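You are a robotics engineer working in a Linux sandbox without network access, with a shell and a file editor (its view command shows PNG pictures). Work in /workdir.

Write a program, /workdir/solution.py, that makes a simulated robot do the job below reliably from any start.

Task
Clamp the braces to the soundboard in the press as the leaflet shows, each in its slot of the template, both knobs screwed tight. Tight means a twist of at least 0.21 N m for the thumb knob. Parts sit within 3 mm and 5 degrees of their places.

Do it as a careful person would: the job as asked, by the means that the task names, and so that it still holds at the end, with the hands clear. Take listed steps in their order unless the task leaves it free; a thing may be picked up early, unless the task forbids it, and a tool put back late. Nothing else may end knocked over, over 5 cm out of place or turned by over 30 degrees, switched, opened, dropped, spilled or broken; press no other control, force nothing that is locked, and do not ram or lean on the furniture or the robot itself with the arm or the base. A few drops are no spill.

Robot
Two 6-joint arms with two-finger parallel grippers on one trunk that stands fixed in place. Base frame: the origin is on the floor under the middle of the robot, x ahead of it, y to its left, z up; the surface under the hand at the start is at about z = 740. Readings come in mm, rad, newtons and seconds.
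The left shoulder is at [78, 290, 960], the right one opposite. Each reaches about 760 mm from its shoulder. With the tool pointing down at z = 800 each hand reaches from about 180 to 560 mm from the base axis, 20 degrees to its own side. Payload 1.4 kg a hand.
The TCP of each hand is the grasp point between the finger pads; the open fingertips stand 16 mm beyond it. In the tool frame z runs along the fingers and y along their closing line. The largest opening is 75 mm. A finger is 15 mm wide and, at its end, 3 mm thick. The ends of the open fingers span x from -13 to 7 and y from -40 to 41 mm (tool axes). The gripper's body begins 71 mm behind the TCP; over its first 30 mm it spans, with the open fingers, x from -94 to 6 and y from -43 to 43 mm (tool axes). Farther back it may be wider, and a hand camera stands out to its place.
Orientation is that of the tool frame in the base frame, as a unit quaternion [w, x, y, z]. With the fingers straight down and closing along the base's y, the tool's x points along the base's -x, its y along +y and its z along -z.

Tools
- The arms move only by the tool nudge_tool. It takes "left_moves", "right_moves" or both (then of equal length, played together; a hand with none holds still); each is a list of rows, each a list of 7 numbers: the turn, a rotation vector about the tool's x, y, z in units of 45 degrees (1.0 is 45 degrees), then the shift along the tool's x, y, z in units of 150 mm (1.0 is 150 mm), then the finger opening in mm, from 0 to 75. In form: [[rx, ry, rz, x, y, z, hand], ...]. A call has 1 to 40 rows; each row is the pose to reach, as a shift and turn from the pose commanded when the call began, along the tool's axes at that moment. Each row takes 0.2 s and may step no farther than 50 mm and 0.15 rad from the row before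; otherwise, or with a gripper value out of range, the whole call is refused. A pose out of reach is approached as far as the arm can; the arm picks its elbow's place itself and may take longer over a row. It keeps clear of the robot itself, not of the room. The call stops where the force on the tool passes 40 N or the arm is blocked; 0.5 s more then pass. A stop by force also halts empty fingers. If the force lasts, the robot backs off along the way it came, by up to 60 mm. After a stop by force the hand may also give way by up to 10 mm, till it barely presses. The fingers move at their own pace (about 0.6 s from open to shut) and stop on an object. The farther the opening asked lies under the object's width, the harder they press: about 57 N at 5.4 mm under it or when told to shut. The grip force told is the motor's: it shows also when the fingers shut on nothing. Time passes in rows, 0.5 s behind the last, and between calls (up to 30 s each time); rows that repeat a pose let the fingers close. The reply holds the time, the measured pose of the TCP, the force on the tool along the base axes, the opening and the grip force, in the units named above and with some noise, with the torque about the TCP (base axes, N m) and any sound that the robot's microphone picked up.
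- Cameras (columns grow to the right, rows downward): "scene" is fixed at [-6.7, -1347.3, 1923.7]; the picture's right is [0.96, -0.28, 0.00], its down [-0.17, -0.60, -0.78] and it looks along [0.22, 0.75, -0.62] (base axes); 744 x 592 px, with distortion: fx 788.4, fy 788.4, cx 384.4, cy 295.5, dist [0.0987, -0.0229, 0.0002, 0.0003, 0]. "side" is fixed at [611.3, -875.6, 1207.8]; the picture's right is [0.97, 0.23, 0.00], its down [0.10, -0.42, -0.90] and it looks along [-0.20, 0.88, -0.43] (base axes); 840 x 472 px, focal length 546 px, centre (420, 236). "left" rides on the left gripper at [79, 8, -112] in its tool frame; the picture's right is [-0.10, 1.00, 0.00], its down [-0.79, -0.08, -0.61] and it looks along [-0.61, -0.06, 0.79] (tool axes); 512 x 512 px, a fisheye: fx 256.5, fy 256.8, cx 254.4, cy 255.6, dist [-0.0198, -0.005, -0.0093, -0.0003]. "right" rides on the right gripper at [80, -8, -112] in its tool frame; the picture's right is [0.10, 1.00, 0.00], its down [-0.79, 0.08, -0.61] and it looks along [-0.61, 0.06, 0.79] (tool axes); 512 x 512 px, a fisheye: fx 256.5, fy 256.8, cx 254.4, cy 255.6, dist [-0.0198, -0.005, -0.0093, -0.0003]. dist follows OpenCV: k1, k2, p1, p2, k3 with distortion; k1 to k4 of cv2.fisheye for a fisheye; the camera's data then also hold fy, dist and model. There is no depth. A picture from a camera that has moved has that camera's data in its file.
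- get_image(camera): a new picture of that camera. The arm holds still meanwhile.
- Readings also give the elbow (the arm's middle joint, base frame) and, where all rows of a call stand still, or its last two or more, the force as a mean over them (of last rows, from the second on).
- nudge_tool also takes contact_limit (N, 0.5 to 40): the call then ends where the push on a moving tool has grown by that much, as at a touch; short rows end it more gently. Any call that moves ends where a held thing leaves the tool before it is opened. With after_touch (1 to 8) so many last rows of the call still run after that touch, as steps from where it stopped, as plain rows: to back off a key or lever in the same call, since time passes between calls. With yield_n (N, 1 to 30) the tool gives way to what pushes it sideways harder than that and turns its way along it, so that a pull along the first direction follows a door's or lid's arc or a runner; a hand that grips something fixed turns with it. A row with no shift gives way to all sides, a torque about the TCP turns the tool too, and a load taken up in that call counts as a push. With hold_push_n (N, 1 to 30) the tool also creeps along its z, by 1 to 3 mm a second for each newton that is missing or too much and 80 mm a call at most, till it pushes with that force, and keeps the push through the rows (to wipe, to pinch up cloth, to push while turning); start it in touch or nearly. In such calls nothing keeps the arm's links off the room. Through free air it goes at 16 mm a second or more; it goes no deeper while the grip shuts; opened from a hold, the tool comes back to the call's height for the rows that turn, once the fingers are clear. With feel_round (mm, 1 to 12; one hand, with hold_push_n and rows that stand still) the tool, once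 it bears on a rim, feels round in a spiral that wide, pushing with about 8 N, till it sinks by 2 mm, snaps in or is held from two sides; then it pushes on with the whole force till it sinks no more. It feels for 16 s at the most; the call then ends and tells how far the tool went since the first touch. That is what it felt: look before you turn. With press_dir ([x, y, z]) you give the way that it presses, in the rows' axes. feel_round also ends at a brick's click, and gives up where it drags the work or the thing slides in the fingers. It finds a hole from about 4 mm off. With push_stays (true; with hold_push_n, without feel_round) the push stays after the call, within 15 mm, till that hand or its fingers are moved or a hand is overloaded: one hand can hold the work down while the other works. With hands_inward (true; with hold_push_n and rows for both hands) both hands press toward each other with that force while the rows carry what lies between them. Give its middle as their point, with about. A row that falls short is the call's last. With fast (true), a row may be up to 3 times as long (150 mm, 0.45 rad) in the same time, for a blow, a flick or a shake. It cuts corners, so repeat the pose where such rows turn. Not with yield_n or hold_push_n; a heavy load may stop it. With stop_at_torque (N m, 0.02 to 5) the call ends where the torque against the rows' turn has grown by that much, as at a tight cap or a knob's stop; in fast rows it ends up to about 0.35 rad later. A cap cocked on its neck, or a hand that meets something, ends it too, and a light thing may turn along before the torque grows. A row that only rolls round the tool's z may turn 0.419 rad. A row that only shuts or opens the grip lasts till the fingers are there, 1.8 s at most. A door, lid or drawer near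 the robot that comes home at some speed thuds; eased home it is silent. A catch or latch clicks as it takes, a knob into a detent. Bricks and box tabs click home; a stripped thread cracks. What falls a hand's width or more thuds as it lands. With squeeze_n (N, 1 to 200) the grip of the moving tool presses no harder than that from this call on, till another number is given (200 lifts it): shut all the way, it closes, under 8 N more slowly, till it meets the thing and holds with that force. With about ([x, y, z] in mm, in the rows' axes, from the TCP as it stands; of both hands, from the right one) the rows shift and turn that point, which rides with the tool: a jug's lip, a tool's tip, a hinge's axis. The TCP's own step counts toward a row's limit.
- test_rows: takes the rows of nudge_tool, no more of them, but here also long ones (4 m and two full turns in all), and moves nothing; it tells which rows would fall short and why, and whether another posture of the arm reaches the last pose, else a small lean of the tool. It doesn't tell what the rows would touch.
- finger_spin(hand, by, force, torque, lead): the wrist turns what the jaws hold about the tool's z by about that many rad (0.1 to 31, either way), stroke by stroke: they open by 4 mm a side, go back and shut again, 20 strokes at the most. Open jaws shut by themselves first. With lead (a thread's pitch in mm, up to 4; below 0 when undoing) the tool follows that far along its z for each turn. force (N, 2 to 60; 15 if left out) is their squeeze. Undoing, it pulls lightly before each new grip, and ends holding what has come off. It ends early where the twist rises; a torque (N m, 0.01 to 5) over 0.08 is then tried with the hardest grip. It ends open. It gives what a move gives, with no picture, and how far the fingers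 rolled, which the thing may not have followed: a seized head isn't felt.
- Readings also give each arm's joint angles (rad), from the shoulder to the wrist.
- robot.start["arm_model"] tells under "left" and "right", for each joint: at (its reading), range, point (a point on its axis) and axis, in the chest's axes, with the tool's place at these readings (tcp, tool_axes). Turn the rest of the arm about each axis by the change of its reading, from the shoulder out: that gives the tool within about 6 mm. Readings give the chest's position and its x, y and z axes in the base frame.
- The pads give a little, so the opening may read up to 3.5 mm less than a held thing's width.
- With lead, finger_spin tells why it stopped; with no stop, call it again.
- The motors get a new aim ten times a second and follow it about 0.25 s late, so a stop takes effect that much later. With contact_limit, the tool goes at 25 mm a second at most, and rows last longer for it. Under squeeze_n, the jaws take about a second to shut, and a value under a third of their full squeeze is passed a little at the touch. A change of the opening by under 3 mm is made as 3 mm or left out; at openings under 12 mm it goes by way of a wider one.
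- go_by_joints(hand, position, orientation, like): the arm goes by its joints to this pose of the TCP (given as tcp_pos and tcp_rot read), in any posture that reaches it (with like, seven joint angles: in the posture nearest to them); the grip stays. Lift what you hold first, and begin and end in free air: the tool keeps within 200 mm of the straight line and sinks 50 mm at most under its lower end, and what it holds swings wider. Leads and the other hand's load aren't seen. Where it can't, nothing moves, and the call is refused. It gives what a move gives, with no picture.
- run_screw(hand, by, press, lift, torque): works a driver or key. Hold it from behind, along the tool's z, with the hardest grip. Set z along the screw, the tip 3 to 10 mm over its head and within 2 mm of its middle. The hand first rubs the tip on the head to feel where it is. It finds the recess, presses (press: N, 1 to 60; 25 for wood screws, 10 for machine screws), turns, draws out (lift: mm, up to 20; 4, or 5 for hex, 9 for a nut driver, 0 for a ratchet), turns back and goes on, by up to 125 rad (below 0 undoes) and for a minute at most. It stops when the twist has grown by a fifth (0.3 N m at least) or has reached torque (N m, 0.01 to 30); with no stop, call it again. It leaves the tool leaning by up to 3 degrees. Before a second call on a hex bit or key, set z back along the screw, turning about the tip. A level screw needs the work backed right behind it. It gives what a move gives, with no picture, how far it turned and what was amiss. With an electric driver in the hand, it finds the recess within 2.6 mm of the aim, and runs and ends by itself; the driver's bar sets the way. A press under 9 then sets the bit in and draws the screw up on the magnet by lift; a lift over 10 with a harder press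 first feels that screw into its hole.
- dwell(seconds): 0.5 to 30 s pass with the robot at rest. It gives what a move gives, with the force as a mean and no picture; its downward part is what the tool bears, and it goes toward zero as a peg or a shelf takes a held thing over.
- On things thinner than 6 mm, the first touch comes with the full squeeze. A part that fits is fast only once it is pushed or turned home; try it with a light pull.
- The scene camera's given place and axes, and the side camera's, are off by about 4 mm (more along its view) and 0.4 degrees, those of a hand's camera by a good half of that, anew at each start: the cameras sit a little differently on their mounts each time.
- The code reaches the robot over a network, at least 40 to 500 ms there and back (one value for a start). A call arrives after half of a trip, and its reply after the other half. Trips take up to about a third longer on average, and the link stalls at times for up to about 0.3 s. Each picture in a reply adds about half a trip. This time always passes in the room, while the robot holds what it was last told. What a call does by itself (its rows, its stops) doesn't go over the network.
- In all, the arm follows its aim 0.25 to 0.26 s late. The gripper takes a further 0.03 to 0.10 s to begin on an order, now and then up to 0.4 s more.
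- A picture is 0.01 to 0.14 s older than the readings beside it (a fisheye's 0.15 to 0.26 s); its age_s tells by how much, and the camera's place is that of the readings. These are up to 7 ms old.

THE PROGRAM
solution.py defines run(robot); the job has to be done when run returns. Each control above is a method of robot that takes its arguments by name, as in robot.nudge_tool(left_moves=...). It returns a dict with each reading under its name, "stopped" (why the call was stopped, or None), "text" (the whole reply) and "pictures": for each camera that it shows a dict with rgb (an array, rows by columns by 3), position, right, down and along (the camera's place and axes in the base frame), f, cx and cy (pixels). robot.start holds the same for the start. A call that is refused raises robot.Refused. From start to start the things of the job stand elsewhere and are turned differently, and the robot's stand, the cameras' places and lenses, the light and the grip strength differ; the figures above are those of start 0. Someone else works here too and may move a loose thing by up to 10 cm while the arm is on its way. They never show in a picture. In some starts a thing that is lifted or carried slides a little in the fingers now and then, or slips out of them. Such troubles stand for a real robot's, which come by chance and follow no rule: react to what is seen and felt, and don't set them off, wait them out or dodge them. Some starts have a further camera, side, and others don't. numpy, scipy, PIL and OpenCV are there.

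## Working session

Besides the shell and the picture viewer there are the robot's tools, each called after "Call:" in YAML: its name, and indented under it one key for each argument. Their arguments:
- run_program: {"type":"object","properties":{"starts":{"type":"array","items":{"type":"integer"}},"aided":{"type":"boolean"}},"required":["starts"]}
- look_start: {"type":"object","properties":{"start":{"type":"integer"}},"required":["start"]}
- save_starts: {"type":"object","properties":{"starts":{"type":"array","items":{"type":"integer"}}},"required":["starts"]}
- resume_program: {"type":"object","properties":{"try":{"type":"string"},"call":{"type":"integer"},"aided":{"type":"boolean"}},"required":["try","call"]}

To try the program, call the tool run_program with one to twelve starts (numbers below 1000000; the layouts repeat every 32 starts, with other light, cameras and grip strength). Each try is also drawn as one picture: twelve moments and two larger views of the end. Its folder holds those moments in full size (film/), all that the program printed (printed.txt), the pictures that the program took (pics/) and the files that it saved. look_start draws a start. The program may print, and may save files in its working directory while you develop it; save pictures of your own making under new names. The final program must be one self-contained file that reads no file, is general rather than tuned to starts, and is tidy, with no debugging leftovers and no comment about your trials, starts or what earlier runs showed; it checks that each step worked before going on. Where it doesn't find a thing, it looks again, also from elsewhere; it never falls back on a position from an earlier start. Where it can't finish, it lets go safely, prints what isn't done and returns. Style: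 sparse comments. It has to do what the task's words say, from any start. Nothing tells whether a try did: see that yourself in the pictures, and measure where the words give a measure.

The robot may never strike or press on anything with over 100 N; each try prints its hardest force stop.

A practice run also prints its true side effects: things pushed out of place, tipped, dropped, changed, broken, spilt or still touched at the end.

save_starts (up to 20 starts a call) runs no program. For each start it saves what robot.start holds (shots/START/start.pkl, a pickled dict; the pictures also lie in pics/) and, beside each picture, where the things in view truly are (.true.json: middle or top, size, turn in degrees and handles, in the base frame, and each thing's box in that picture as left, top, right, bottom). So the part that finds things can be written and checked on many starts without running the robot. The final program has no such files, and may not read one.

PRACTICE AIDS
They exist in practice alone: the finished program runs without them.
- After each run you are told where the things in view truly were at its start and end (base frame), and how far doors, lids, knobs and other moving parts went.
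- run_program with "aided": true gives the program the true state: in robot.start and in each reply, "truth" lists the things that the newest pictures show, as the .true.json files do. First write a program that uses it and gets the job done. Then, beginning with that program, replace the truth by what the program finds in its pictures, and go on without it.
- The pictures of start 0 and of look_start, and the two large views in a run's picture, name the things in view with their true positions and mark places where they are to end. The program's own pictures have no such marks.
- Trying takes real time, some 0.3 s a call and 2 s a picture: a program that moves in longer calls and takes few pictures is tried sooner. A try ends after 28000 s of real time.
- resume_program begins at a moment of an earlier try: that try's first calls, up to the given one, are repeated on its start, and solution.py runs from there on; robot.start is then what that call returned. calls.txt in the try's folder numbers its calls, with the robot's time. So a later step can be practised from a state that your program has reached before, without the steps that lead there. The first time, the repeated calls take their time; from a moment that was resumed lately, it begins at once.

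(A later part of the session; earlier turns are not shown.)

```bash
cd /workdir; cat src/a_geom.py src/b_vision.py src/c_shapes.py
```

```text
"""Clamps the braces to the soundboard in the press, guided by the two hand cameras."""
import contextlib
import itertools

import cv2
import numpy as np
from scipy.interpolate import CubicSpline
from scipy.spatial.transform import Rotation

DEG = np.pi / 180
TABLE = 740.0
UP = np.array([0.0, 0.0, 1.0])


class Trouble(Exception):
    """A step that did not work out."""


# Geometry

def unit(v):
    v = np.asarray(v, float)
    return v / np.linalg.norm(v, axis=-1, keepdims=True)


def rot(v):
    return cv2.Rodrigues(np.array(v, float))[0]


def rvec(R):
    return Rotation.from_matrix(R).as_rotvec()


def rx(a):
    c, s = np.cos(a), np.sin(a)
    return np.array([[1, 0, 0], [0, c, -s], [0, s, c]])


def ry(a):
    c, s = np.cos(a), np.sin(a)
    return np.array([[c, 0, s], [0, 1, 0], [-s, 0, c]])


def rz(a):
    c, s = np.cos(a), np.sin(a)
    return np.array([[c, -s, 0], [s, c, 0], [0, 0, 1]])


def pose(R=None, p=(0, 0, 0)):
    T = np.eye(4)
    if R is not None:
        T[:3, :3] = R
    T[:3, 3] = p
    return T


def shift(x=0.0, y=0.0, z=0.0):
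    return pose(None, (x, y, z))


def flat(x=0.0, y=0.0, z=0.0, yaw=0.0):
    return pose(rz(yaw), (x, y, z))


def yaw_of(T):
    return np.arctan2(T[1, 0], T[0, 0])


def tilt_of(T):
    return np.arccos(np.clip(T[2, 2], -1, 1))


def inv(T):
    return pose(T[:3, :3].T, -T[:3, :3].T @ T[:3, 3])


def apply(T, P):
    return np.asarray(P, float) @ T[:3, :3].T + T[:3, 3]


def twist(x):
    return pose(rot(x[:3]), x[3:6])


def untwist(T):
    return np.r_[rvec(T[:3, :3]), T[:3, 3]]


def adjoint(T):
    """Carries a twist from the frame T to the frame that T is given in."""
    R, p = T[:3, :3], T[:3, 3]
    A = np.zeros((6, 6))
    A[:3, :3] = A[3:, 3:] = R
    A[3:, :3] = np.array([[0, -p[2], p[1]], [p[2], 0, -p[0]], [-p[1], p[0], 0]]) @ R
    return A


def spread(turn, move):
    """Covariance of a twist from deviations in degrees and mm."""
    return np.diag(np.r_[np.ones(3) * turn * DEG, np.ones(3) * move] ** 2)


def carried(cov, T):
    A = adjoint(T)
    return A @ cov @ A.T


def apart(A, B):
    return float(np.linalg.norm(A[:2, 3] - B[:2, 3]))


def rect(a, b, x=0.0, y=0.0, turn=0.0):
    return np.array([[-a, -b], [a, -b], [a, b], [-a, b]]) / 2 @ rz(turn)[:2, :2].T + [x, y]


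def circle(r, x=0.0, y=0.0, n=48):
    a = np.arange(n) * 2 * np.pi / n
    return np.c_[x + r * np.cos(a), y + r * np.sin(a)]


def lifted(poly, z):
    return np.c_[poly, np.full(len(poly), z)]


def resample(poly, step, gap=0.0):
    """Points along a closed polygon with their tangents, kept a gap away from its corners."""
    d = np.roll(poly, -1, 0) - poly
    seg = np.linalg.norm(d, axis=1)
    a, tan, seg = poly[seg > 1e-6], unit(d[seg > 1e-6]), seg[seg > 1e-6]
    ends = np.r_[0, np.cumsum(seg)]
    n = max(1, round(ends[-1] / step))
    s = (np.arange(n) + .5) * ends[-1] / n
    sharp = ends[:-1][(tan * np.roll(tan, 1, 0)).sum(1) < .8]
    if gap and len(sharp):
        s = s[np.abs(s[:, None] - np.r_[sharp, sharp + ends[-1]]).min(1) > gap]
    i = np.searchsorted(ends, s) - 1
    return a[i] + tan[i] * (s - ends[i])[:, None], tan[i]


# Arm kinematics

SIDE = {'left': 1, 'right': -1}
SHOULDER = {hand: np.array([60.0, 300.0 * side, 960.0]) for hand, side in SIDE.items()}
UPPER, FORE, WRIST = 264.0, float(np.hypot(245, 60)), 74.0
CRANK = float(np.arctan2(60, 245))
TOOL = np.array([44.0, 0.0, 166.3])
Q_MIN = np.array([-2.583, -1.536, 0.035, -1.536, 0.035, -2.059]) + .02
Q_MAX = np.array([3.019, 2.059, 3.054, 1.536, 3.107, 2.059]) - .02
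Q_MIN[2] = CRANK + .2
DOWN = np.diag([-1.0, 1.0, -1.0])


def chain(hand, q):
    """Tool pose, joint points and joint axes for six joint angles."""
    s = SIDE[hand]
    R = rz(-s * q[0])
    p0 = SHOULDER[hand]
    p1 = p0 + R[:, 0] * 20
    y = R[:, 1]
    R = R @ ry(q[1])
    p2 = p1 + R[:, 2] * UPPER
    R = R @ ry(q[2] - np.pi / 2)
    p3 = p2 + R @ [245, 0, 60]
    R = R @ ry(q[3] - np.pi / 2)
    p4 = p3 - R[:, 2] * WRIST
    roll = s * R[:, 0]
    R = R @ rx(s * (q[4] - np.pi / 2))
    spin = s * R[:, 2]
    R = R @ rz(s * q[5]) @ DOWN
    return pose(R, p4 + R @ TOOL), np.array([p0, p1, p2, p3, p4, p4]), np.array([-s * UP, y, y, y, roll, spin])


def joints(hand, T):
    """Joint angles for tool poses (any leading axes), and the mm of stretch that the arm has left."""
    s = SIDE[hand]
    R = T[..., :3, :3]
    w = T[..., :3, 3] - R @ TOOL - SHOULDER[hand]
    a = np.arctan2(w[..., 1], w[..., 0])
    c, n = np.cos(a)[..., None], np.sin(a)[..., None]
    out, across = c * R[..., 0, :] + n * R[..., 1, :], c * R[..., 1, :] - n * R[..., 0, :]
    pitch = np.arctan2(-out[..., 2], -R[..., 2, 2])
    roll = np.arcsin(np.clip(across[..., 2], -1, 1))
    spin = np.arctan2(-across[..., 0], across[..., 1])
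    u = np.hypot(w[..., 0], w[..., 1]) - 20 + WRIST * np.sin(pitch)
    v = w[..., 2] + WRIST * np.cos(pitch)
    d = np.hypot(u, v)
    bend = np.arccos(np.clip((d * d - UPPER ** 2 - FORE ** 2) / (2 * UPPER * FORE), -1, np.cos(.2)))
    lift = np.arctan2(u, v) - np.arctan2(FORE * np.sin(bend), UPPER + FORE * np.cos(bend))
    q = [-s * a, lift, bend + CRANK, pitch + np.pi - lift - bend - CRANK, np.pi / 2 + s * roll, s * spin]
    return np.stack(q, -1), UPPER + FORE - d


def screws(points, axes):
    return np.vstack([axes.T, np.cross(points, axes).T])


# Pictures and edges

GAMMA = 1.75


class Picture:
    """A fisheye picture. T is the camera's pose, cov its uncertainty, free the pixels that are not covered."""

    def __init__(self, data, gains=1.0):
        self.img = np.ascontiguousarray(data['rgb'] * gains, np.float32)
        self.f = np.array([data['f'], data['fy']], float)
        self.c = np.array([data['cx'], data['cy']], float)
        self.k = np.array(data['dist'], float)
        h, w = self.img.shape[:2]
        self.free = (np.hypot(*np.meshgrid(np.arange(w) - self.c[0], np.arange(h) - self.c[1])) < 1.02 * self.f[0]).astype(np.uint8)
        self.T, self.cov = np.eye(4), np.zeros((6, 6))

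    def stretch(self, angle):
        u, k = np.minimum(angle, 1.3) ** 2, self.k
        return 1 + u * (k[0] + u * (k[1] + u * (k[2] + u * k[3])))

    def lens(self, P):
        r = np.hypot(P[:, 0], P[:, 1]) + 1e-9
        angle = np.arctan2(r, P[:, 2])
        return P[:, :2] * (angle * self.stretch(angle) / r)[:, None] * self.f + self.c

    def project(self, P):
        return self.lens(apply(inv(self.T), np.reshape(P, (-1, 3))))

    def on_plane(self, uv, z):
        d = (np.reshape(uv, (-1, 2)) - self.c) / self.f
        angle = r = np.hypot(d[:, 0], d[:, 1]) + 1e-9
        for _ in range(5):
            angle = r / self.stretch(angle)
        ray = np.c_[d * (np.sin(angle) / r)[:, None], np.cos(angle)] @ self.T[:3, :3].T
        return self.T[:3, 3] + ray * ((z - self.T[2, 3]) / np.minimum(ray[:, 2], -1e-3))[:, None]

    def sample(self, uv, img=None, mode=cv2.INTER_LINEAR):
        uv = np.asarray(uv, np.float32)
        return cv2.remap(self.img if img is None else img, uv[..., 0], uv[..., 1], mode)

    def ortho(self, T, xs, ys):
        """Colours on a grid in the plane of T, and where they are seen."""
        X, Y = np.meshgrid(xs, ys)
        uv = self.project(apply(T, np.c_[X.ravel(), Y.ravel(), np.zeros(X.size)])).reshape(*X.shape, 2)
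        return self.sample(uv), self.sample(uv, self.free, cv2.INTER_NEAREST) > 0

    def shadow(self, lumps, C, grow=0):
        """The pixels covered by convex lumps of points that lie at C in the camera's frame."""
        mask = np.zeros_like(self.free)
        for points in lumps:
            uv = np.clip(self.lens(apply(C, points)), -900, 1400)
            cv2.fillConvexPoly(mask, cv2.convexHull(np.round(uv * 8).astype(np.int32)), 1, shift=3)
        return cv2.dilate(mask, cv2.getStructuringElement(cv2.MORPH_ELLIPSE, (2 * grow + 1,) * 2))

    def without(self, mask):
        pic = object.__new__(Picture)
        pic.__dict__.update(self.__dict__, free=self.free & (mask == 0))
        return pic


class Edges:
    """Points on a body's edges: place, tangent, the normals of both faces, colour step and kind."""
    OUTLINE, MARK, LINE = range(3)

    def __init__(self, P, T, N1, N2, w, kind):
        self.P, self.T, self.N1, self.N2, self.w = (np.broadcast_to(np.asarray(a, float), (len(P), 3)) for a in (P, T, N1, N2, w))
        self.kind = np.broadcast_to(kind, len(P))

    def fields(self):
        return self.P, self.T, self.N1, self.N2, self.w, self.kind

    def __add__(self, other):
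        return Edges(*map(np.concatenate, zip(self.fields(), other.fields())))

    def __getitem__(self, keep):
        return Edges(*(a[keep] for a in self.fields()))

    def raised(self, z):
        return Edges(self.P + UP * z, *self.fields()[1:])

    def coloured(self, w):
        return Edges(*self.fields()[:4], w, self.kind)


def ring(poly, z, w, kind=Edges.MARK, step=3.0, up=1.0):
    """Edges along a level polygon that has its matter on the left."""
    p, t = resample(poly, step, 1.0)
    return Edges(lifted(p, z), lifted(t, 0), UP * up, lifted(t[:, ::-1] * [1, -1], 0), w, kind)


def prism(poly, z0, z1, w, step=3.0):
    return ring(poly, z1, w, Edges.OUTLINE, step) + ring(poly, z0, w, Edges.OUTLINE, step, -1.0)


def moulded(poly, profile, w, step):
    """Silhouette edges of a body whose outline is inset by so much at each height."""
    p, t = resample(poly, step, 1.0 + profile[-1][0])
    out = lifted(t[:, ::-1] * [1, -1], 0)
    normals = [-UP] + [out * rise + UP * inward for inward, rise in unit(np.diff(profile, axis=0))] + [UP]
    rings = [Edges(lifted(p, z) - out * inset, lifted(t, 0), a, b, w, Edges.OUTLINE) for (inset, z), a, b in zip(profile, normals, normals[1:])]
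    return sum(rings[1:], rings[0])


def stroke(a, b, n, facing, out, w, kind=Edges.MARK):
    return Edges(np.linspace(a, b, n), unit(np.subtract(b, a)), facing, out, w, kind)


def block(a, b, h, foot, w):
    """Edges of an upright block with a chamfer (inset, height) round its foot; its ends get as many points as its sides."""
    edges = [stroke((x, y, foot[1] + 1.2), (x, y, h - 1.5), max(2, int(h / 1.5) - 2), (np.sign(x), 0, 0), (0, np.sign(y), 0), w, Edges.OUTLINE)
             for x, y in rect(a, b)]
    for k, (length, across, step) in enumerate([(b, a, .7), (a, b, 5)] * 2):
        out, along = rz(k * np.pi / 2).T[:2]
        slope = unit(out * foot[1] - UP * foot[0])
        for inset, z, *faces, kind in ((foot[0], 0, -UP, slope, Edges.OUTLINE), (0, foot[1], slope, out, Edges.OUTLINE), (0, h, UP, out, Edges.MARK)):
            middle, half = out * (across / 2 - inset) + UP * z, along * (length / 2 - 1.2 - inset)
            edges.append(stroke(middle - half, middle + half, int(length / step), *faces, w, kind))
    return sum(edges[1:], edges[0])


def rounded(size, middle, r, w):
    """Silhouette edges of a box with rounded edges."""
    half, edges = np.array(size) / 2 - r, []
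    for k, step in enumerate((3, 1.2, 1.2)):
        along, u, v = np.roll(np.eye(3), -k, 0)
        for angle in np.arange(15, 360, 30) * DEG:
            one, out, two = (u * np.cos(angle + d) + v * np.sin(angle + d) for d in (-15 * DEG, 0, 15 * DEG))
            centre = middle + half * np.sign(out) + r * out
            edges.append(stroke(centre - half * along, centre + half * along, int(2 * half[k] / step), one, two, w, Edges.OUTLINE))
    return sum(edges[1:], edges[0])


def locate(pic, E, C):
    """Indices, pixels, outward normals and pose derivatives of the edges that face the camera."""
    eye = inv(C)[:3, 3] - E.P
    one, two = (eye * E.N1).sum(1) > 0, (eye * E.N2).sum(1) > 0
    X = apply(C, E.P)
    uv = pic.lens(X)
    free = pic.sample(uv[None], pic.free, cv2.INTER_NEAREST)[0] > 0
    idx = np.flatnonzero(np.where(E.kind == Edges.OUTLINE, one != two, one) & free)
    X, uv = X[idx], uv[idx]
    D = np.stack([(pic.lens(X + e) - uv) / .01 for e in np.eye(3) * .01], 2) @ C[:3, :3]
    n = unit(np.einsum('nij,nj->ni', D, E.T[idx])[:, ::-1] * [1, -1] + 1e-12)
    g = np.einsum('ni,nij->nj', n, D)
    out = E.N2[idx] + E.N1[idx] * (E.kind[idx] == Edges.OUTLINE)[:, None]
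    sign = np.where((g * out).sum(1) < 0, -1.0, 1.0)[:, None]
    return idx, uv, n * sign, np.c_[np.cross(E.P[idx], g), g] * sign


def find_edges(pic, uv, n, w, line, reach):
    """Offset along n and strength of the best colour step, or dark line, near each pixel; where w is zero any step counts."""
    s = np.arange(-reach - 1.5, reach + 1.6, .5)
    grid = uv[:, None] + s[None, :, None] * n[:, None]
    along = n[:, None, ::-1] * [1, -1]
    v = sum(pic.sample(grid + k * along) for k in (-1.2, 0, 1.2)) / 3
    if reach < 4:
        level = v.mean(1, keepdims=True) + 5
        v = level * (v / level) ** GAMMA / GAMMA
    v = v[:, :-2] * .25 + v[:, 1:-1] * .5 + v[:, 2:] * .25
    step = np.where(line[:, None, None], v[:, :-4] + v[:, 4:] - 2 * v[:, 2:-2], (v[:, :-4] + v[:, 1:-3] - v[:, 3:-1] - v[:, 4:]) / 2)
    score = np.where(w.any(1)[:, None], np.einsum('nsc,nc->ns', step, w), .6 * np.linalg.norm(step, axis=2))
    s = s[3:-3]
    free = pic.sample(grid[:, 3:-3], pic.free, cv2.INTER_NEAREST) > 0
    peak = np.zeros_like(free)
    peak[:, 1:-1] = (score[:, 1:-1] >= score[:, :-2]) & (score[:, 1:-1] > score[:, 2:]) & free[:, :-2] & free[:, 2:]
    i = np.arange(len(uv))
    j = np.clip((np.where(peak, score, 0) * np.exp(-(s / reach) ** 2)).argmax(1), 1, len(s) - 2)
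    a, b, c = score[i, j - 1], score[i, j], score[i, j + 1]
    return s[j] + .25 * np.clip((a - c) / np.minimum(a - 2 * b + c, -1e-6), -1, 1), np.where(peak[i, j], b, 0)


class Fit:
    """A body's pose C in the camera's frame, found from its edges; cov is the doubt about the guess, in the body's frame."""

    def __init__(self, pic, E, guess, cov, reach=None):
        self.C, self.info, self.cov, self.good, self.share = guess, np.zeros((6, 6)), cov, 0, 0.0
        prior = np.linalg.inv(cov)
        idx, uv, n, J = locate(pic, E, guess)
        if len(idx) < 8:
            return
        if reach is None:
            reach = min(36, 2.5 * np.sqrt(np.einsum('ni,ij,nj->n', J, cov, J).mean()))
        for reach in [r for r in (36, 25, 16, 10, 6, 4) if r < reach * 1.3] + [3, 2]:
            idx, uv, n, J = locate(pic, E, self.C)
            if len(idx) < 8:
                return
            off, strength = find_edges(pic, uv, n, E.w[idx], E.kind[idx] == Edges.LINE, reach)
            so_far, x = untwist(inv(guess) @ self.C), np.zeros(6)
            for soft in (reach * .6, reach * .3, reach * .2, max(reach * .12, .4)):
                weight = (strength > 3) / (1 + ((off - J @ x) / soft) ** 2) ** 2 / max(soft, .7) ** 2
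                info = (J.T * weight) @ J
                x = np.linalg.solve(info + prior, (J.T * weight) @ off - prior @ so_far)
            self.C = self.C @ twist(x)
        good = (strength > 3) & (np.abs(off - J @ x) < .8)
        self.info, self.cov = info, np.linalg.inv(info + prior)
        self.good, self.share = int(good.sum()), float(good.mean())
        self.seen, self.hits, self.strength = idx, good, strength


# The gripper

MOUNT = {'left': twist([-0.4965, -0.5479, 1.6022, 79.5, 7.6, -112.1]), 'right': twist([-0.5336, -0.4842, 1.4160, 79.7, -7.8, -112.2])}
FINGER = np.array([[16, -3, 2.6], [6, -12, 4.5], [-12, -29, 8], [-36, -52, 18], [-45, -92, 22], [-71, -92, 25]])  # z, back edge, thickness


def box_points(low, high, step):
    axes = [np.linspace(a, b, max(2, round((b - a) / step) + 1)) for a, b in zip(low, high)]
    P = np.stack(np.meshgrid(*axes), -1).reshape(-1, 3)
    return P[(np.isclose(P, low) | np.isclose(P, high)).any(1)]


def finger_lumps(width):
    lumps = []
    for side in (1, -1):
        for a, b in zip(FINGER, FINGER[1:]):
            levels = np.linspace(a, b, 4)
            lumps.append(np.array([(x, side * (width / 2 + y), z) for z, back, thick in levels
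                                   for x in np.linspace(back, 7, 4) for y in (0, thick)]))
    return lumps


BODY = [box_points((-94, -44, -101), (7, 44, -66), 15), box_points((-75, -30, -190), (-13, 30, -101), 30)]
CAMERA = np.vstack([apply(mount, box_points((-10, -10, -22), (10, 10, 0), 11)) for mount in MOUNT.values()])


def finger_edges(width):
    edges = []
    for side in (1, -1):
        def at(x, y, z):
            return x, side * (width / 2 + y), z
        for a, b, n, out in ((at(6.7, 3.5, 11.5), at(6.7, 7.1, -9), 10, (0, side, 0)), (at(6.7, 11.7, -21.5), at(6.7, 23, -48.5), 10, (0, side, 0)),
                             (at(6.7, .6, 15.2), at(6.7, 1.4, 15.2), 3, UP), (at(-18, 0, -1), at(-38, 1.55, -21.6), 8, (0, -side, 0))):
            edges.append(stroke(a, b, n, (.6, 0, -.8), out, (-.3, -.6, -.1)))
    return sum(edges[1:], edges[0])


def white_balance(pic, hand):
    """Channel gains that take out a hand camera's colour cast, going by the grey of the gripper's body."""
    body = pic.img[cv2.erode(pic.shadow(BODY[:1], inv(MOUNT[hand])), np.ones((25, 25))) & pic.free > 0]
    grey = body[body.max(1) < 1.6 * np.median(body.max(1))].mean(0)
    return np.array([1.05, 1.0, .92]) * grey[1] / grey


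def pointing(heading, tilt=0.0, lean=0.0):
    """Tool axes: fingers down with the camera behind, tipped ahead by tilt and to the left by lean."""
    return rz(heading) @ ry(-tilt) @ rx(lean) @ DOWN


# The things

def eared(a, b, r, tip, half, ear_r):
    """Outline of a plate with round corners and an ear at each end."""
    arc = circle(1, n=24)[:7]
    quarter = np.vstack([[tip - ear_r, half - ear_r] + ear_r * arc, [a, half], [a - r, b - r] + r * arc])
    upper = np.vstack([quarter, quarter[::-1] * [-1, 1]])
    return np.vstack([upper, -upper])


def guitar():
    radii = np.array([118.1, 118.8, 119.3, 118.7, 113.9, 102.7, 84.8, 67.5, 59.6, 55.9, 55.0, 56.1, 59.6, 66.2, 75.1, 86.4, 97.7,
                      107.5, 115.4, 120.7, 122.7, 122.2, 120.5, 119.2, 118.6])
    radii = np.r_[radii, radii[-2::-1]]
    spline = CubicSpline(np.linspace(0, 240, len(radii)), radii, bc_type='periodic')
    return spline(np.arange(240))[:, None] * circle(1, n=240)


def tabbed(body, tip, half):
    upper = body[body[:, 1] > half + 1.5]
    upper = np.vstack([[tip, half], [upper[0, 0], half], upper, [upper[-1, 0], half], [-tip, half]])
    return np.vstack([upper, upper[::-1] * [1, -1]])


def slices(outline, z0, z1, step=12.0):
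    """A plate cut into convex lumps."""
    p = np.vstack([resample(outline, 2.0)[0], outline])
    cuts = np.linspace(p[:, 0].min(), p[:, 0].max(), 2 + int(np.ptp(p[:, 0]) / step))
    strips = [p[(p[:, 0] >= a - 1) & (p[:, 0] <= b + 1)] for a, b in zip(cuts, cuts[1:])]
    return [np.vstack([lifted(s, z0), lifted(s, z1)]) for s in strips]


class Shape:
    """Edges to fit, lumps that hide what is behind, and boxes (x, y, half length, half width, top) to keep clear of."""

    def __init__(self, name, edges, lumps, boxes, outline, top, holes=(), weight=.1, squeeze=30):
        self.name, self.edges, self.lumps, self.boxes = name, edges, lumps, np.array(boxes, float)
        self.outline, self.top, self.holes, self.weight, self.squeeze = outline, top, holes, weight, squeeze
        self.grasps, self.rough = [], []
        self.points = np.vstack([box_points((x - a, y - b, 0), (x + a, y + b, z), 18) for x, y, a, b, z in boxes])
        self.ends = np.outer([1, -1], [np.clip(outline[:, 0].max(), 20, STUD) if name != 'caul' else STUD, 0, 0])


STUD, STUD_TOP, THREAD_TOP, SHANK_TOP, CAUL_LEVEL, CAUL_TOP = 131.0, 45.0, 35.5, 23.7, 18.0, 28.0
TIGHT = .33  # N m beyond the wrist's friction, well over the .21 that is asked
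FOOT = (1.0, 1.5)  # inset and height of the chamfer round a brace's foot
WOOD, PALE = (1, -1, 0), (.7, -.3, 0)
SOUND_HOLE = circle(23, 46)
HOLES = np.array([(STUD, 0, 0), (-STUD, 0, 0)])
STUD_HOLES = [circle(4.4, STUD), circle(4.4, -STUD)]
CAUL_HANDLE = rounded((170.6, 22.1, 24.3), UP * 21.75, 4, (1, -.5, -.5))
SLOTS = {'cross brace': [flat(88, 0, 0, 90 * DEG), flat(10, 0, 0, 90 * DEG)],
         'fan brace': [flat(-45, -34, 0, 7 * DEG), flat(-45, 0), flat(-45, 34, 0, -7 * DEG)],
         'tail block': [flat(-100, 0, 0, 90 * DEG)]}
SIZES = {'cross brace': (88, 9, 16), 'fan brace': (68, 7, 16), 'tail block': (40, 16, 16)}


def press_shape():
    outline = rect(328, 184)
    edges = ring(rect(327.8, 183.4), -1.25, WOOD, Edges.OUTLINE, 4) + ring(rect(327, 182.7), -21.5, WOOD, Edges.OUTLINE, 4, -1.0)
    edges += ring(circle(23.2, 46), 0, (-.4, -.2, 0)) + ring(guitar(), 0, (.4, .3, 0), Edges.LINE)
    boxes = [(0, 0, 164, 92, 0)] + [(s * x, 0, a, b, top) for s in (1, -1) for x, a, b, top in ((STUD, 4, 4, STUD_TOP), (154, 7, 21, 18))]
    return Shape('press', edges, slices(outline, -21, 0, 40), boxes, outline, 0, [SOUND_HOLE])


def board_shape():
    outline = tabbed(guitar(), 144, 14.1)
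    edges = prism(outline, 0, 2, PALE) + ring(circle(22.9, 46.2)[::-1], 2, (.4, .2, 0), step=2.5)
    for hole in STUD_HOLES:
        edges += ring(hole[::-1], 2, (.5, 0, 0), step=1.5)
    return Shape('soundboard', edges, slices(outline, 0, 2), [(0, 0, 120, 85, 2), (0, 0, 144, 14, 2)], outline, 2, [SOUND_HOLE], .5, 25)


def template_shape():
    outline, bright = eared(112, 60, 12.3, 144, 15, 5), (1, -.7, -.2)
    holes = [SOUND_HOLE] + [rect(SIZES[name][0] + 1.4, SIZES[name][1] + 1.4, *S[:2, 3], yaw_of(S)) for name in SLOTS for S in SLOTS[name]]
    edges = ring(outline, 7, bright)
    for hole in holes + STUD_HOLES:
        edges += ring(hole[::-1], 7, bright, step=2.5)
    return Shape('template', edges, slices(outline, 0, 7), [(0, 0, 112, 60, 7), (0, 0, 144, 15, 7)], outline, 7, holes, 1.8, 55)


def caul_shape():
    handle, haze = rect(170.5, 22), (.8, -.5, .6)
    edges = prism(eared(117.2, 50, 12.4, 160.4, 17, 5), 0, 9.8, haze) + CAUL_HANDLE
    for hole in STUD_HOLES:
        edges += ring(hole[::-1], 9.8, haze, step=1.5)
    boxes = [(0, 0, 117, 50, 10), (0, 0, 160, 17, 10), (0, 0, 86, 11, 34)]
    return Shape('caul', edges, slices(handle, 10, 34, 30), boxes, handle, 30, weight=3.0, squeeze=55)


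def block_shape(name, a, b, h):
    outline, hue = rect(a, b), (1, -.55, -.1)
    edges = block(a, b, h - .2, FOOT, hue) if h >= b else block(a, b - .8, h - .2, (.1, .3), hue)
    return Shape(name, edges, [np.vstack([lifted(outline, 0), lifted(outline, h)])], [(0, 0, a / 2, b / 2, h)], outline, h, squeeze=40)


def knob_shape():
    outline = circle(15.7, n=12)
    edges = moulded(circle(14.95), [(0, 5.9), (0, 15.3), (1.5, 17)], (.4, -1, .3), 1.5) + ring(circle(4.1)[::-1], 17, (.3, .3, .3), step=1.0)
    return Shape('knob', edges, [np.vstack([lifted(outline, 0), lifted(outline, 17)])], [(0, 0, 14, 14, 17)], outline, 17)


def rest_shape():
    outline = rect(164, 80, -15)
    return Shape('rest', None, slices(outline, 0, 24, 60), [(59, 0, 8, 40, 24), (-89, 0, 8, 40, 24), (-15, 0, 70, 15, 10)], outline, 24)


PRESS, BOARD, TEMPLATE, CAUL, KNOB, REST = press_shape(), board_shape(), template_shape(), caul_shape(), knob_shape(), rest_shape()
HOLDER = Shape('holder', None, [], [(0, 0, 144, 35, 6)], rect(300, 80), 6)
UPRIGHT = {name: block_shape(name, a, b, h) for name, (a, b, h) in SIZES.items()}
LYING = {name: block_shape(name, a, h, b) for name, (a, b, h) in SIZES.items() if b < h}
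LANDMARKS = {PRESS: PRESS.edges, TEMPLATE: TEMPLATE.edges, CAUL: CAUL_HANDLE}
SMALL = [KNOB, *UPRIGHT.values(), *LYING.values()]
```

```bash
cd /workdir; cat src/d_arm.py src/e_find.py
```

```text
# The arms

class Model:
    """Where a hand truly is: the read chain with a displaced base, joint offsets, sag, gains and a camera mount."""
    DOUBT = np.r_[np.array([1, 1, 2]) * DEG, 8, 8, 8, np.array([2.5] * 5 + [1, 1, 4, 4] + [.2] * 6 + [.2] * 3) * DEG, .7, .7, .7]
    PLAY = np.array([.13, .04, .04, .06, .13, .13]) * DEG

    def __init__(self, hand):
        self.hand, self.mount = hand, MOUNT[hand]
        self.par, self.cov = np.zeros(len(self.DOUBT)), np.diag(self.DOUBT ** 2)

    def load(self, q):
        """Gravity's torque on each joint, roughly."""
        T, p, axes = chain(self.hand, q)
        centres = np.array([(p[1] + p[2]) / 2, (p[2] + p[3]) / 2, p[3], p[4] + 40 * T[:3, 2]])
        masses = np.array([[1.2, 1, .4, 1], [0, 1, .4, 1], [0, 0, 0, 1], [0, 0, 0, 1]]) / 1000
        arms = centres[None] - p[1:5, None]
        return np.r_[0, ((axes[1:5, 1:2] * arms[..., 0] - axes[1:5, 0:1] * arms[..., 1]) * masses).sum(1), 0]

    def terms(self, q):
        return np.c_[np.eye(6)[:, 1:], np.diag(self.load(q))[:, 1:5], np.diag(q - [0, .8, 1.3, .7, 1.57, 0])]

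    def base(self):
        return shift(*SHOULDER[self.hand]) @ twist(self.par[:6]) @ shift(*-SHOULDER[self.hand])

    def chain(self, q):
        T, p, axes = chain(self.hand, q + self.terms(q) @ self.par[6:-6])
        base = self.base()
        return base @ T, screws(apply(base, p), axes @ base[:3, :3].T)

    def tool(self, q):
        return self.chain(q)[0]

    def eye(self):
        return self.mount @ twist(self.par[-6:])

    def camera(self, q):
        """The camera's pose, its derivatives by the parameters, and its scatter from play, as twists in the room."""
        T, S = self.chain(q)
        T = T @ self.eye()
        J = np.c_[adjoint(shift(*SHOULDER[self.hand])), S @ self.terms(q), adjoint(T)]
        return T, J, (S * self.PLAY ** 2) @ S.T + carried(spread(.04, .2), T)

    def solve(self, T):
        """The joint readings at which the tool is at T, or as near as the arm gets."""
        q = np.clip(joints(self.hand, T)[0], Q_MIN, Q_MAX)
        for _ in range(3):
            q = np.clip(joints(self.hand, T @ inv(self.tool(q)) @ chain(self.hand, q)[0])[0], Q_MIN, Q_MAX)
        return q


def calibrate(models, views, press):
    """Fits both arms' models and the press's place to views (hand, joints, fit, z); those with a z only tell level and height."""
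    n = len(Model.DOUBT)
    prior = np.diag(np.r_[Model.DOUBT, Model.DOUBT, .3, 100, 100] ** -2.0)
    for _ in range(3):
        H, g = prior.copy(), -prior @ np.r_[models['left'].par, models['right'].par, 0, 0, 0]
        for hand, q, fit, z in views:
            T, J, scatter = models[hand].camera(q)
            seen = T @ fit.C
            X = press if z is None else flat(*seen[:2, 3], z, yaw_of(seen))
            A = adjoint(inv(X))
            cov = A @ scatter @ A.T + np.linalg.inv(fit.info + np.linalg.inv(spread(20, 200)))
            if z is not None:
                cov += spread(np.array([.15, .15, 60]), [500, 500, .6])
            D = np.zeros((6, 2 * n + 3))
            D[:, (0 if hand == 'left' else n):][:, :n] = A @ J
            D[2:5, -3:] = -np.eye(3) * (z is None)
            r, W = untwist(inv(X) @ seen), np.linalg.inv(cov)
            predicted = cov + A @ J @ models[hand].cov @ J.T @ A.T
            W /= max(1, r @ np.linalg.solve(predicted, r) / 20)
            H += D.T @ W @ D
            g -= D.T @ W @ r
        cov = np.linalg.inv(H)
        x = cov @ g
        for hand, at in (('left', 0), ('right', n)):
            models[hand].par += x[at:at + n]
        press = press @ flat(x[-2], x[-1], 0, x[-3])
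    cov = np.linalg.inv(H[:-3, :-3])
    models['left'].cov, models['right'].cov = cov[:n, :n], cov[n:, n:]
    return press


class Arm:
    """Moves one arm by its joints and leads each of them past its friction."""
    SCATTER = np.array([.1, .16, .26, .2, .13, .13]) * DEG
    FRICTION, LOAD_FRICTION, SAG = np.array([[.49, .47, .69, .57, .76, .64], [0, .97, 0, 3.9, 5, 0], [0, .22, .22, .9, 5.5, 0]]) * DEG
    GIVE = np.array([0, .56, .85, 4.5, 4.6, 4.5]) * DEG / 1000
    SUBSETS = [np.array(s, bool) for s in itertools.product((0, 1), repeat=6)]

    def __init__(self, robot, hand):
        self.robot, self.hand, self.model = robot, hand, Model(hand)
        self.drag, self.bias = np.zeros(6), np.zeros(6)
        self.opening, self.held, self.fingers = 75.0, None, []
        self.gains = white_balance(Picture(robot.start['pictures'][hand]), hand)
        self.note(robot.start)
        self.aim = self.q.copy()

    def note(self, reply):
        q = np.array(reply[self.hand + '_joint angles'], float)[[0, 1, 3, 4, 5, 6]]
        T, points, axes = chain(self.hand, q)
        J = np.cross(axes, T[:3, 3] - points).T
        miss = reply[self.hand + '_tcp_pos'] - T[:3, 3]
        self.q = q + np.linalg.solve(J.T @ J + np.eye(6) * 300 ** 2, J.T @ miss)
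        self.width = float(reply[self.hand + '_width'])
        self.force, self.torque = np.array(reply[self.hand + '_force']), np.array(reply[self.hand + '_ft_torque'])

    def tool(self):
        return self.model.tool(self.q)

    def stretched(self):
        """Whether the elbow is so nearly straight that it is slow to take up a new aim."""
        return bool(self.q[2] < CRANK + 36 * DEG)

    def holds(self):
        return bool(self.held) and self.width > self.held.grasp.span - 5

    def twist_about(self, point):
        """The torque on the tool about the vertical through a point."""
        return self.torque[2] + np.cross(self.tool()[:3, 3] - point, self.force)[2] / 1000

    def anchor(self):
        """Sets the commanded pose to the present one; only in free air."""
        q = np.clip(self.q, Q_MIN, Q_MAX)
        T = chain(self.hand, q)[0]
        x, y, z, w = Rotation.from_matrix(T[:3, :3]).as_quat().tolist()
        self.note(self.robot.go_by_joints(hand=self.hand, position=T[:3, 3].tolist(), orientation=[w, x, y, z], like=np.insert(q, 2, 0).tolist()))
        self.aim = q

    def send(self, aims, pace=1.0, **options):
        """Plays joint aims, with rows in between where a step would be too long."""
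        path, last = [], self.aim
        for aim in np.clip(aims, Q_MIN, Q_MAX):
            poses = [chain(self.hand, q)[0] for q in np.linspace(last, aim, 5)]
            steps = np.array([untwist(inv(a) @ b) for a, b in zip(poses, poses[1:])])
            n = 4 * max(np.linalg.norm(steps[:, :3], axis=1).max() / .135, np.linalg.norm(steps[:, 3:], axis=1).max() / 44) / pace
            path += list(np.linspace(last, aim, int(n) + 2)[1:])
            last = aim
        while path:
            back, rows = inv(chain(self.hand, self.aim)[0]), []
            for q in path[:40]:
                x = untwist(back @ chain(self.hand, q)[0])
                if np.linalg.norm(x[:3]) > 2.9:
                    break
                rows.append([*(x[:3] / (45 * DEG)).tolist(), *(x[3:] / 150).tolist(), float(self.opening)])
            reply = self.robot.nudge_tool(**{self.hand + '_moves': rows}, **options)
            self.note(reply)
            self.aim, path = path[len(rows) - 1], path[len(rows):]
            if reply['stopped'] or 'out of reach' in reply['text']:
                self.aim = self.q.copy()
                raise Trouble(f"the {self.hand} arm was stopped: {reply['stopped'] or 'out of reach'}")

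    def led(self, q, way=0):
        """The aim that drags the joints to q while they move the given way, or rests them there."""
        load = self.model.load(q)
        aim = q + way * (self.FRICTION + self.LOAD_FRICTION * np.abs(load) + self.drag) - self.SAG * load + self.bias
        if self.held:
            T, points, axes = chain(self.hand, q)
            aim += self.GIVE * self.held.shape.weight * np.cross(axes, (T @ self.held.X)[:3, 3] - points)[:, 2]
        return aim

    def leading(self, path):
        """Aims for joint waypoints, with the friction taken up beforehand."""
        aims, last = [], self.q
        for q in path:
            way = np.sign(q - last) * (np.abs(q - last) > .02 * DEG)
            aims += [self.led(last + (q - last) * .02, way), self.led(q, way)]
            last = q
        return aims, way

    def follow(self, path, pace=1.0, learn=True):
        start, (aims, way), repeats = self.q, self.leading(path), 3 if self.stretched() else 1
        self.send(aims + [aims[-1]] * repeats + [self.led(path[-1])] * repeats, pace)
        if learn:
            stuck = np.abs(self.q - start) < .3 * np.abs(path[-1] - start)
            miss = np.clip(path[-1] - self.q + .15 * DEG * way * stuck, -.5 * DEG, .5 * DEG)
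            self.drag = np.clip(self.drag + .12 * miss * way, -.25 * DEG, .6 * DEG)
            self.bias = np.clip(self.bias + .18 * miss * np.abs(way), -DEG, DEG)

    def relax(self):
        """Stops pushing on whatever is in the way."""
        self.send([self.led(self.q)] * 2)

    def line(self, T, step=25.0):
        start = self.tool()
        turn, move = rvec(T[:3, :3] @ start[:3, :3].T), T[:3, 3] - start[:3, 3]
        n = 1 + int(max(np.linalg.norm(move) / step, np.linalg.norm(turn) / .2))
        return [self.model.solve(pose(rot(turn * k / n) @ start[:3, :3], start[:3, 3] + move * k / n)) for k in range(1, n + 1)]

    def rise(self, height, pace=.25):
        self.follow(self.line(shift(z=height) @ self.tool()), pace)

    def dipped(self, q, depth):
        """The joint angles that put the tool lower by the shoulder alone."""
        T, S = self.model.chain(q)
        return q - np.eye(6)[1] * depth / (adjoint(shift(*-T[:3, 3])) @ S)[5, 1]

    def motion(self, points):
        """Where points of the tool's frame are, how they move with the joints, and how the tool turns."""
        T, S = self.model.chain(self.q)
        P = apply(T, points)
        return P, np.stack([S[3:] + np.cross(S[:3].T, p).T for p in P]), S[:3]

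    def mend(self, measure, within, tries):
        """Creeps, by the joints that do it best, till the error is small; measure gives it with its derivative."""
        for k in range(tries):
            error, J = measure()
            if np.linalg.norm(error) < within * (1 + .6 * k / tries):
                break
            options = []
            for use in self.SUBSETS[1:]:
                step = np.zeros(6)
                step[use] = np.linalg.solve(J[:, use].T @ J[:, use] + np.eye(use.sum()) * 60, J[:, use].T @ error)
                step = np.clip(self.q + step, Q_MIN, Q_MAX) - self.q
                options.append((np.sum((error - J @ step) ** 2) + .6 * np.sum((J[:, use] * self.SCATTER[use]) ** 2), step))
            left, step = min(options, key=lambda o: o[0])
            if left > error @ error:
                break
            self.follow([self.q + step], .3)

    def settle(self, goal, within=1.0, weights=(.4, .4, .5, 1, 1, .8), tries=4):
        """Brings the fingertips to their place; the weights are per degree and per mm."""
        tip, W = np.array([[0, 0, 12.0]]), np.asarray(weights) / [DEG, DEG, DEG, 1, 1, 1]

        def measure():
            P, J, turn = self.motion(tip)
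            return W * np.r_[rvec(goal[:3, :3] @ self.tool()[:3, :3].T), (apply(goal, tip) - P)[0]], W[:, None] * np.vstack([turn, J[0]])

        self.mend(measure, within, tries)

    def grip(self, opening, **options):
        self.opening = float(np.clip(opening, 0, 75))
        self.send([self.aim if self.stretched() else self.led(self.q)] * 2, **options)

    def look(self):
        """A picture from this hand's camera, with the gripper masked."""
        for _ in range(6 * self.stretched()):
            q = self.q
            self.note(self.robot.dwell(seconds=.5))
            if np.abs(self.q - q).max() < .2 * DEG:
                break
        pic = Picture(self.robot.get_image(camera=self.hand)['pictures'][self.hand], self.gains)
        pic.q, pic.hand = self.q.copy(), self.hand
        if self.width > 70 and len(self.fingers) < 7:
            self.learn_mount(pic)
        self.place_camera(pic)
        return pic.without(pic.shadow(finger_lumps(self.width) + BODY, inv(self.model.mount), 2))

    def place_camera(self, pic):
        pic.T, J, scatter = self.model.camera(pic.q)
        pic.cov = J @ self.model.cov @ J.T + scatter

    def learn_mount(self, pic):
        def displaced(by):
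            return Fit(pic, finger_edges(self.width), shift(*by) @ inv(mount), carried(spread(.2, 1.7), mount))

        mount = MOUNT[self.hand]
        fit = max((displaced(UP * z) for z in (0, 4, -4, 8, -8, 12, -12)), key=lambda f: f.share)
        fit = displaced((fit.C @ mount)[:3, 3])
        if fit.share > .7:
            self.fingers.append(untwist(mount @ fit.C))
            self.model.mount = inv(twist(np.median(self.fingers, 0))) @ mount


# Finding things

def table_green(pic):
    img = pic.img[pic.free > 0]
    green = img[(img[:, 1] > 1.12 * img[:, 0]) & (img[:, 1] > 1.05 * img[:, 2])]
    return np.median(green, 0) if len(green) > 300 else np.array([55.0, 85.0, 60.0])


def ramp(value, middle, half):
    return np.clip((value - middle) / half, -1, 1)


def orange(img, green):
    return ramp((img[..., 0] - img[..., 1]) / (img[..., 0] + img[..., 1] + 30), .24, .06)


def wooden(img, green):
    return np.minimum(ramp((img[..., 0] - img[..., 1]) / green[1], .12, .12), -orange(img, green))


def pale(img, green):
    red, level, blue = np.log((img + 4) / (green + 4)).transpose(2, 0, 1)
    return np.minimum(ramp(level - 2 * (red - blue), -.78, .15), ramp(red - level, .28, .06))


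def stencil(shape, yaw, cell):
    """Weights that like the shape's colour within its outline and dislike it around and in its holes."""
    half = int((np.linalg.norm(shape.outline, axis=1).max() + 16) / cell)

    def filled(polys):
        mask = np.zeros((2 * half + 1,) * 2, np.uint8)
        cv2.fillPoly(mask, [np.round((p @ rz(yaw)[:2, :2].T / cell + half) * 8).astype(np.int32) for p in polys], 1, shift=3)
        return mask

    body, holes = filled([shape.outline]), filled(shape.holes)
    around = cv2.dilate(body, np.ones((7, 7), np.uint8)) - body
    return sum(k * m.astype(np.float32) / max(1, m.sum()) for k, m in ((.5, body - holes), (-.35, around), (-.15, holes)))


def guesses(pic, shape, z, cue, count=4, cell=4.0):
    """The most likely level poses of a large thing that stands at height z."""
    xs, ys = np.arange(100, 900, cell), np.arange(-760, 760, cell)
    img, seen = pic.ortho(shift(z=z + shape.top), xs, ys)
    votes = (cue(img, table_green(pic)) * seen).astype(np.float32)
    found = []
    for yaw in np.arange(0, 360, 6) * DEG:
        _, score, _, (i, j) = cv2.minMaxLoc(cv2.filter2D(votes, -1, stencil(shape, yaw, cell), borderType=cv2.BORDER_CONSTANT))
        found.append((score, flat(xs[i], ys[j], z, yaw)))
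    best = []
    for score, X in sorted(found, key=lambda f: -f[0]):
        if score > .3 and all(apart(X, B) > 25 or abs(yaw_of(inv(B) @ X)) > 20 * DEG for B in best):
            best.append(X)
    return best[:count]


def fit_at(pic, edges, X, doubt):
    """Fits edges near the pose X in the room; the fit's X is the pose as this arm's model sees it."""
    fit = Fit(pic, edges, inv(pic.T) @ X, doubt + carried(pic.cov, inv(X)))
    fit.X = pic.T @ fit.C
    return fit


def on_table(move, turn, height=.3):
    return spread(np.array([.1, .1, turn]), np.array([move, move, height]))


def levelled(X, z):
    return flat(X[0, 3], X[1, 3], z, yaw_of(X))


def search(pic, shape, z, cue):
    fits = [fit_at(pic, shape.edges, X, on_table(5, 3)) for X in guesses(pic, shape, z, cue)]
    fits = [f for f in fits if f.share > .55 and f.good > .25 * len(shape.edges.P) / 2]
    return max(fits, key=lambda f: f.good * f.share, default=None)


# Redness and blueness of the things, as logarithms against the mat's colour.
PALETTE = {'mat': [(0, 0), (.06, -.08)], 'knob': [(.24, .17)], 'holder': [(.45, .12), (.56, .04)], 'template': [(1.15, -.9)],
           'cross brace': [(.38, -.12), (.46, -.27)], 'fan brace': [(.62, -.23), (.69, -.38), (.78, -.6)],
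           'tail block': [(.8, -.05), (.92, -.18), (1.02, -.35)]}


def table_top(pic, mat):
    """The pixels within the outline of the mat; the floor beyond has the colour of wood."""
    mask, pixels = np.zeros_like(mat), np.argwhere(cv2.erode(mat, np.ones((5, 5))))[:, ::-1]
    if len(pixels) > 100:
        hull = cv2.convexHull(np.clip(pic.on_plane(pixels, TABLE)[:, :2], -1200, 1200).astype(np.float32))[:, 0]
        cv2.fillPoly(mask, [np.round(pic.project(lifted(resample(hull, 4)[0], TABLE))).astype(np.int32)], 1)
    return mask


def stuff(pic):
    """For each name in the palette, the pixels on the table that have its colour."""
    img = np.log((cv2.GaussianBlur(pic.img, (0, 0), .9) + 4) / (table_green(pic) + 4)).astype(np.float32)
    red, blue = img[..., 0] - img[..., 1], img[..., 2] - img[..., 1]
    gaps = np.array([np.min([(red - r) ** 2 + (blue - b) ** 2 for r, b in hues], 0) for hues in PALETTE.values()])
    nearest = gaps.argmin(0)
    table = table_top(pic, (nearest == 0) & pic.free)
    masks = {name: (nearest == k) & table for k, name in enumerate(PALETTE)}
    masks['knob'] &= img[..., 1] < 0
    return masks


def moments(pic, pixels, z):
    """Level pose, length and width of a patch that is taken to lie at height z."""
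    P = pic.on_plane(pixels, z)[:, :2]
    spreads, axes = np.linalg.eigh(np.cov(P.T))
    return flat(*P.mean(0), z, np.arctan2(axes[1, 1], axes[0, 1])), *np.sqrt(12 * np.abs(spreads[::-1]))


def patches(pic, mask):
    mask = cv2.morphologyEx(cv2.morphologyEx(mask, cv2.MORPH_OPEN, np.ones((3, 3))), cv2.MORPH_CLOSE, np.ones((5, 5)))
    count, labels, stats, _ = cv2.connectedComponentsWithStats(mask & pic.free, connectivity=4)
    return [(labels == k).astype(np.uint8) for k in range(1, count) if 50 < stats[k, 4] < 20000]


def judged(pic, masks, shape, fit):
    """Gives a fit its merit: how well the shape's colour fills its silhouette and ends there, and how its top's edges agree."""
    body = pic.shadow(shape.lumps, fit.C)
    inner, rim, outer = (op(body, np.ones((k, k))) & pic.free for op, k in ((cv2.erode, 3), (cv2.dilate, 5), (cv2.dilate, 11)))
    fit.shape, fit.merit, around = shape, 0.0, outer - rim
    if fit.good >= 15 and inner.sum() > 20:
        filled, spilt = ((masks[shape.name] & part).sum() / inner.sum() for part in (inner, around))
        top = fit.hits[shape.edges.P[fit.seen, 2] > shape.top - 1]
        fit.merit = (.55 * filled + .35 * top.sum() / max(1, len(top)) + .1 * fit.share - 1.5 * spilt) * (.35 + .65 * (body & pic.free).sum() / body.sum())
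        ground = masks['mat'] if shape is KNOB else masks['mat'] | masks['holder']
        fit.merit *= min(1, .3 + (ground & around).sum() / max(1, around.sum()))
    return fit


def fit_patch(pic, masks, shape, patch):
    """Fits a small part, on the mat or in the holder, to a patch of its colour."""
    around = cv2.dilate(patch, np.ones((9, 9)))
    in_holder = shape.name in SIZES and (around & masks['holder']).sum() > 1.5 * (around & masks['mat']).sum()
    z, doubt = (TABLE + 4, 1.2) if in_holder else (TABLE, .4)
    goal = moments(pic, cv2.findNonZero(patch), z + shape.top / 2)[0]
    X = levelled(goal, z)
    for _ in range(3):
        body = pic.shadow(shape.lumps, inv(pic.T) @ X) & pic.free
        if body.sum() > 20:
            now = moments(pic, cv2.findNonZero(body), z + shape.top / 2)[0]
            turn = (yaw_of(goal) - yaw_of(now) + np.pi / 2) % np.pi - np.pi / 2
            X = shift(*goal[:3, 3] - now[:3, 3]) @ X @ flat(yaw=turn * (shape is not KNOB))
    turns = (0, 9, -9, 18, -18) if shape is UPRIGHT['tail block'] else (0,)  # a stubby patch tells little of its direction
    fits = (judged(pic, masks, shape, fit_at(pic, shape.edges, X @ flat(yaw=turn * DEG), on_table(1.5, 2, doubt))) for turn in turns)
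    return max(fits, key=lambda f: f.merit + .3 * f.share)


def foot_side(pic, fit, shape):
    """Whether a lying brace, seen from its side, has its foot towards +y or -y: the chamfer there makes a second crease."""
    eye, ys, misfits = inv(fit.C)[:3, 3], np.arange(-11, 12.5, .25), {}
    near, run = np.sign(eye[1]), (abs(eye[1]) - 8) / (eye[2] - shape.top)
    profile = pic.ortho(fit.X @ shift(z=shape.top), np.arange(-24, 25.), near * ys)[0].mean(1)
    for foot, steps in ((near, [-7.7, 8.3 - FOOT[1], 8.1 + FOOT[0] * run]), (-near, [-7.5, 8.1])):
        bands = [np.c_[np.ones(len(ys)), np.tanh((ys[:, None] - steps - offset) / blur)] for offset in np.arange(-2, 2, .1) for blur in (.7, .9, 1.1, 1.3)]
        misfits[foot] = len(steps) * min(np.linalg.lstsq(B, profile, rcond=None)[1].sum() for B in bands)
    return min(misfits, key=misfits.get)


def find_small(pic, masks):
    fits = []
    for name in [KNOB.name, *SIZES]:
        for patch in patches(pic, masks[name]):
            X, length, width = moments(pic, cv2.findNonZero(patch), TABLE + 10)
            if X[0, 3] > 170 and np.linalg.norm(pic.T[:3, 3] - X[:3, 3]) < 480 and width < 55:
                fits += [fit_patch(pic, masks, s, patch) for s in SMALL if s.name == name and .45 < length / np.ptp(s.outline[:, 0]) < 1.9]
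    kept = []
    for fit in sorted(fits, key=lambda f: -f.merit):
        if fit.merit > .55 and all(apart(fit.X, k.X) > 14 for k in kept):
            kept.append(fit)
    return kept


def arrivals(pic, before):
    """The patches where something lies that an earlier picture from the same place did not show."""
    def tones(img):
        red, green, blue = cv2.split(np.log(cv2.GaussianBlur(img, (0, 0), .9) + 12))
        return cv2.merge([red - green, blue - green, .35 * green])

    grid = np.indices(pic.free.shape)[::-1].transpose(1, 2, 0)
    uv = before.project(pic.on_plane(grid, TABLE + 20)).reshape(grid.shape)
    now, then, near, masks = tones(pic.img), tones(before.sample(uv)), np.ones((3, 3)), stuff(pic)
    then += np.median((now - then)[pic.free > 0], 0)
    differs = np.linalg.norm(now - np.clip(now, cv2.erode(then, near), cv2.dilate(then, near)), axis=2) > .07
    return patches(pic, differs & before.sample(uv, before.free, cv2.INTER_NEAREST) & ~(masks['mat'] | masks['holder']))
```

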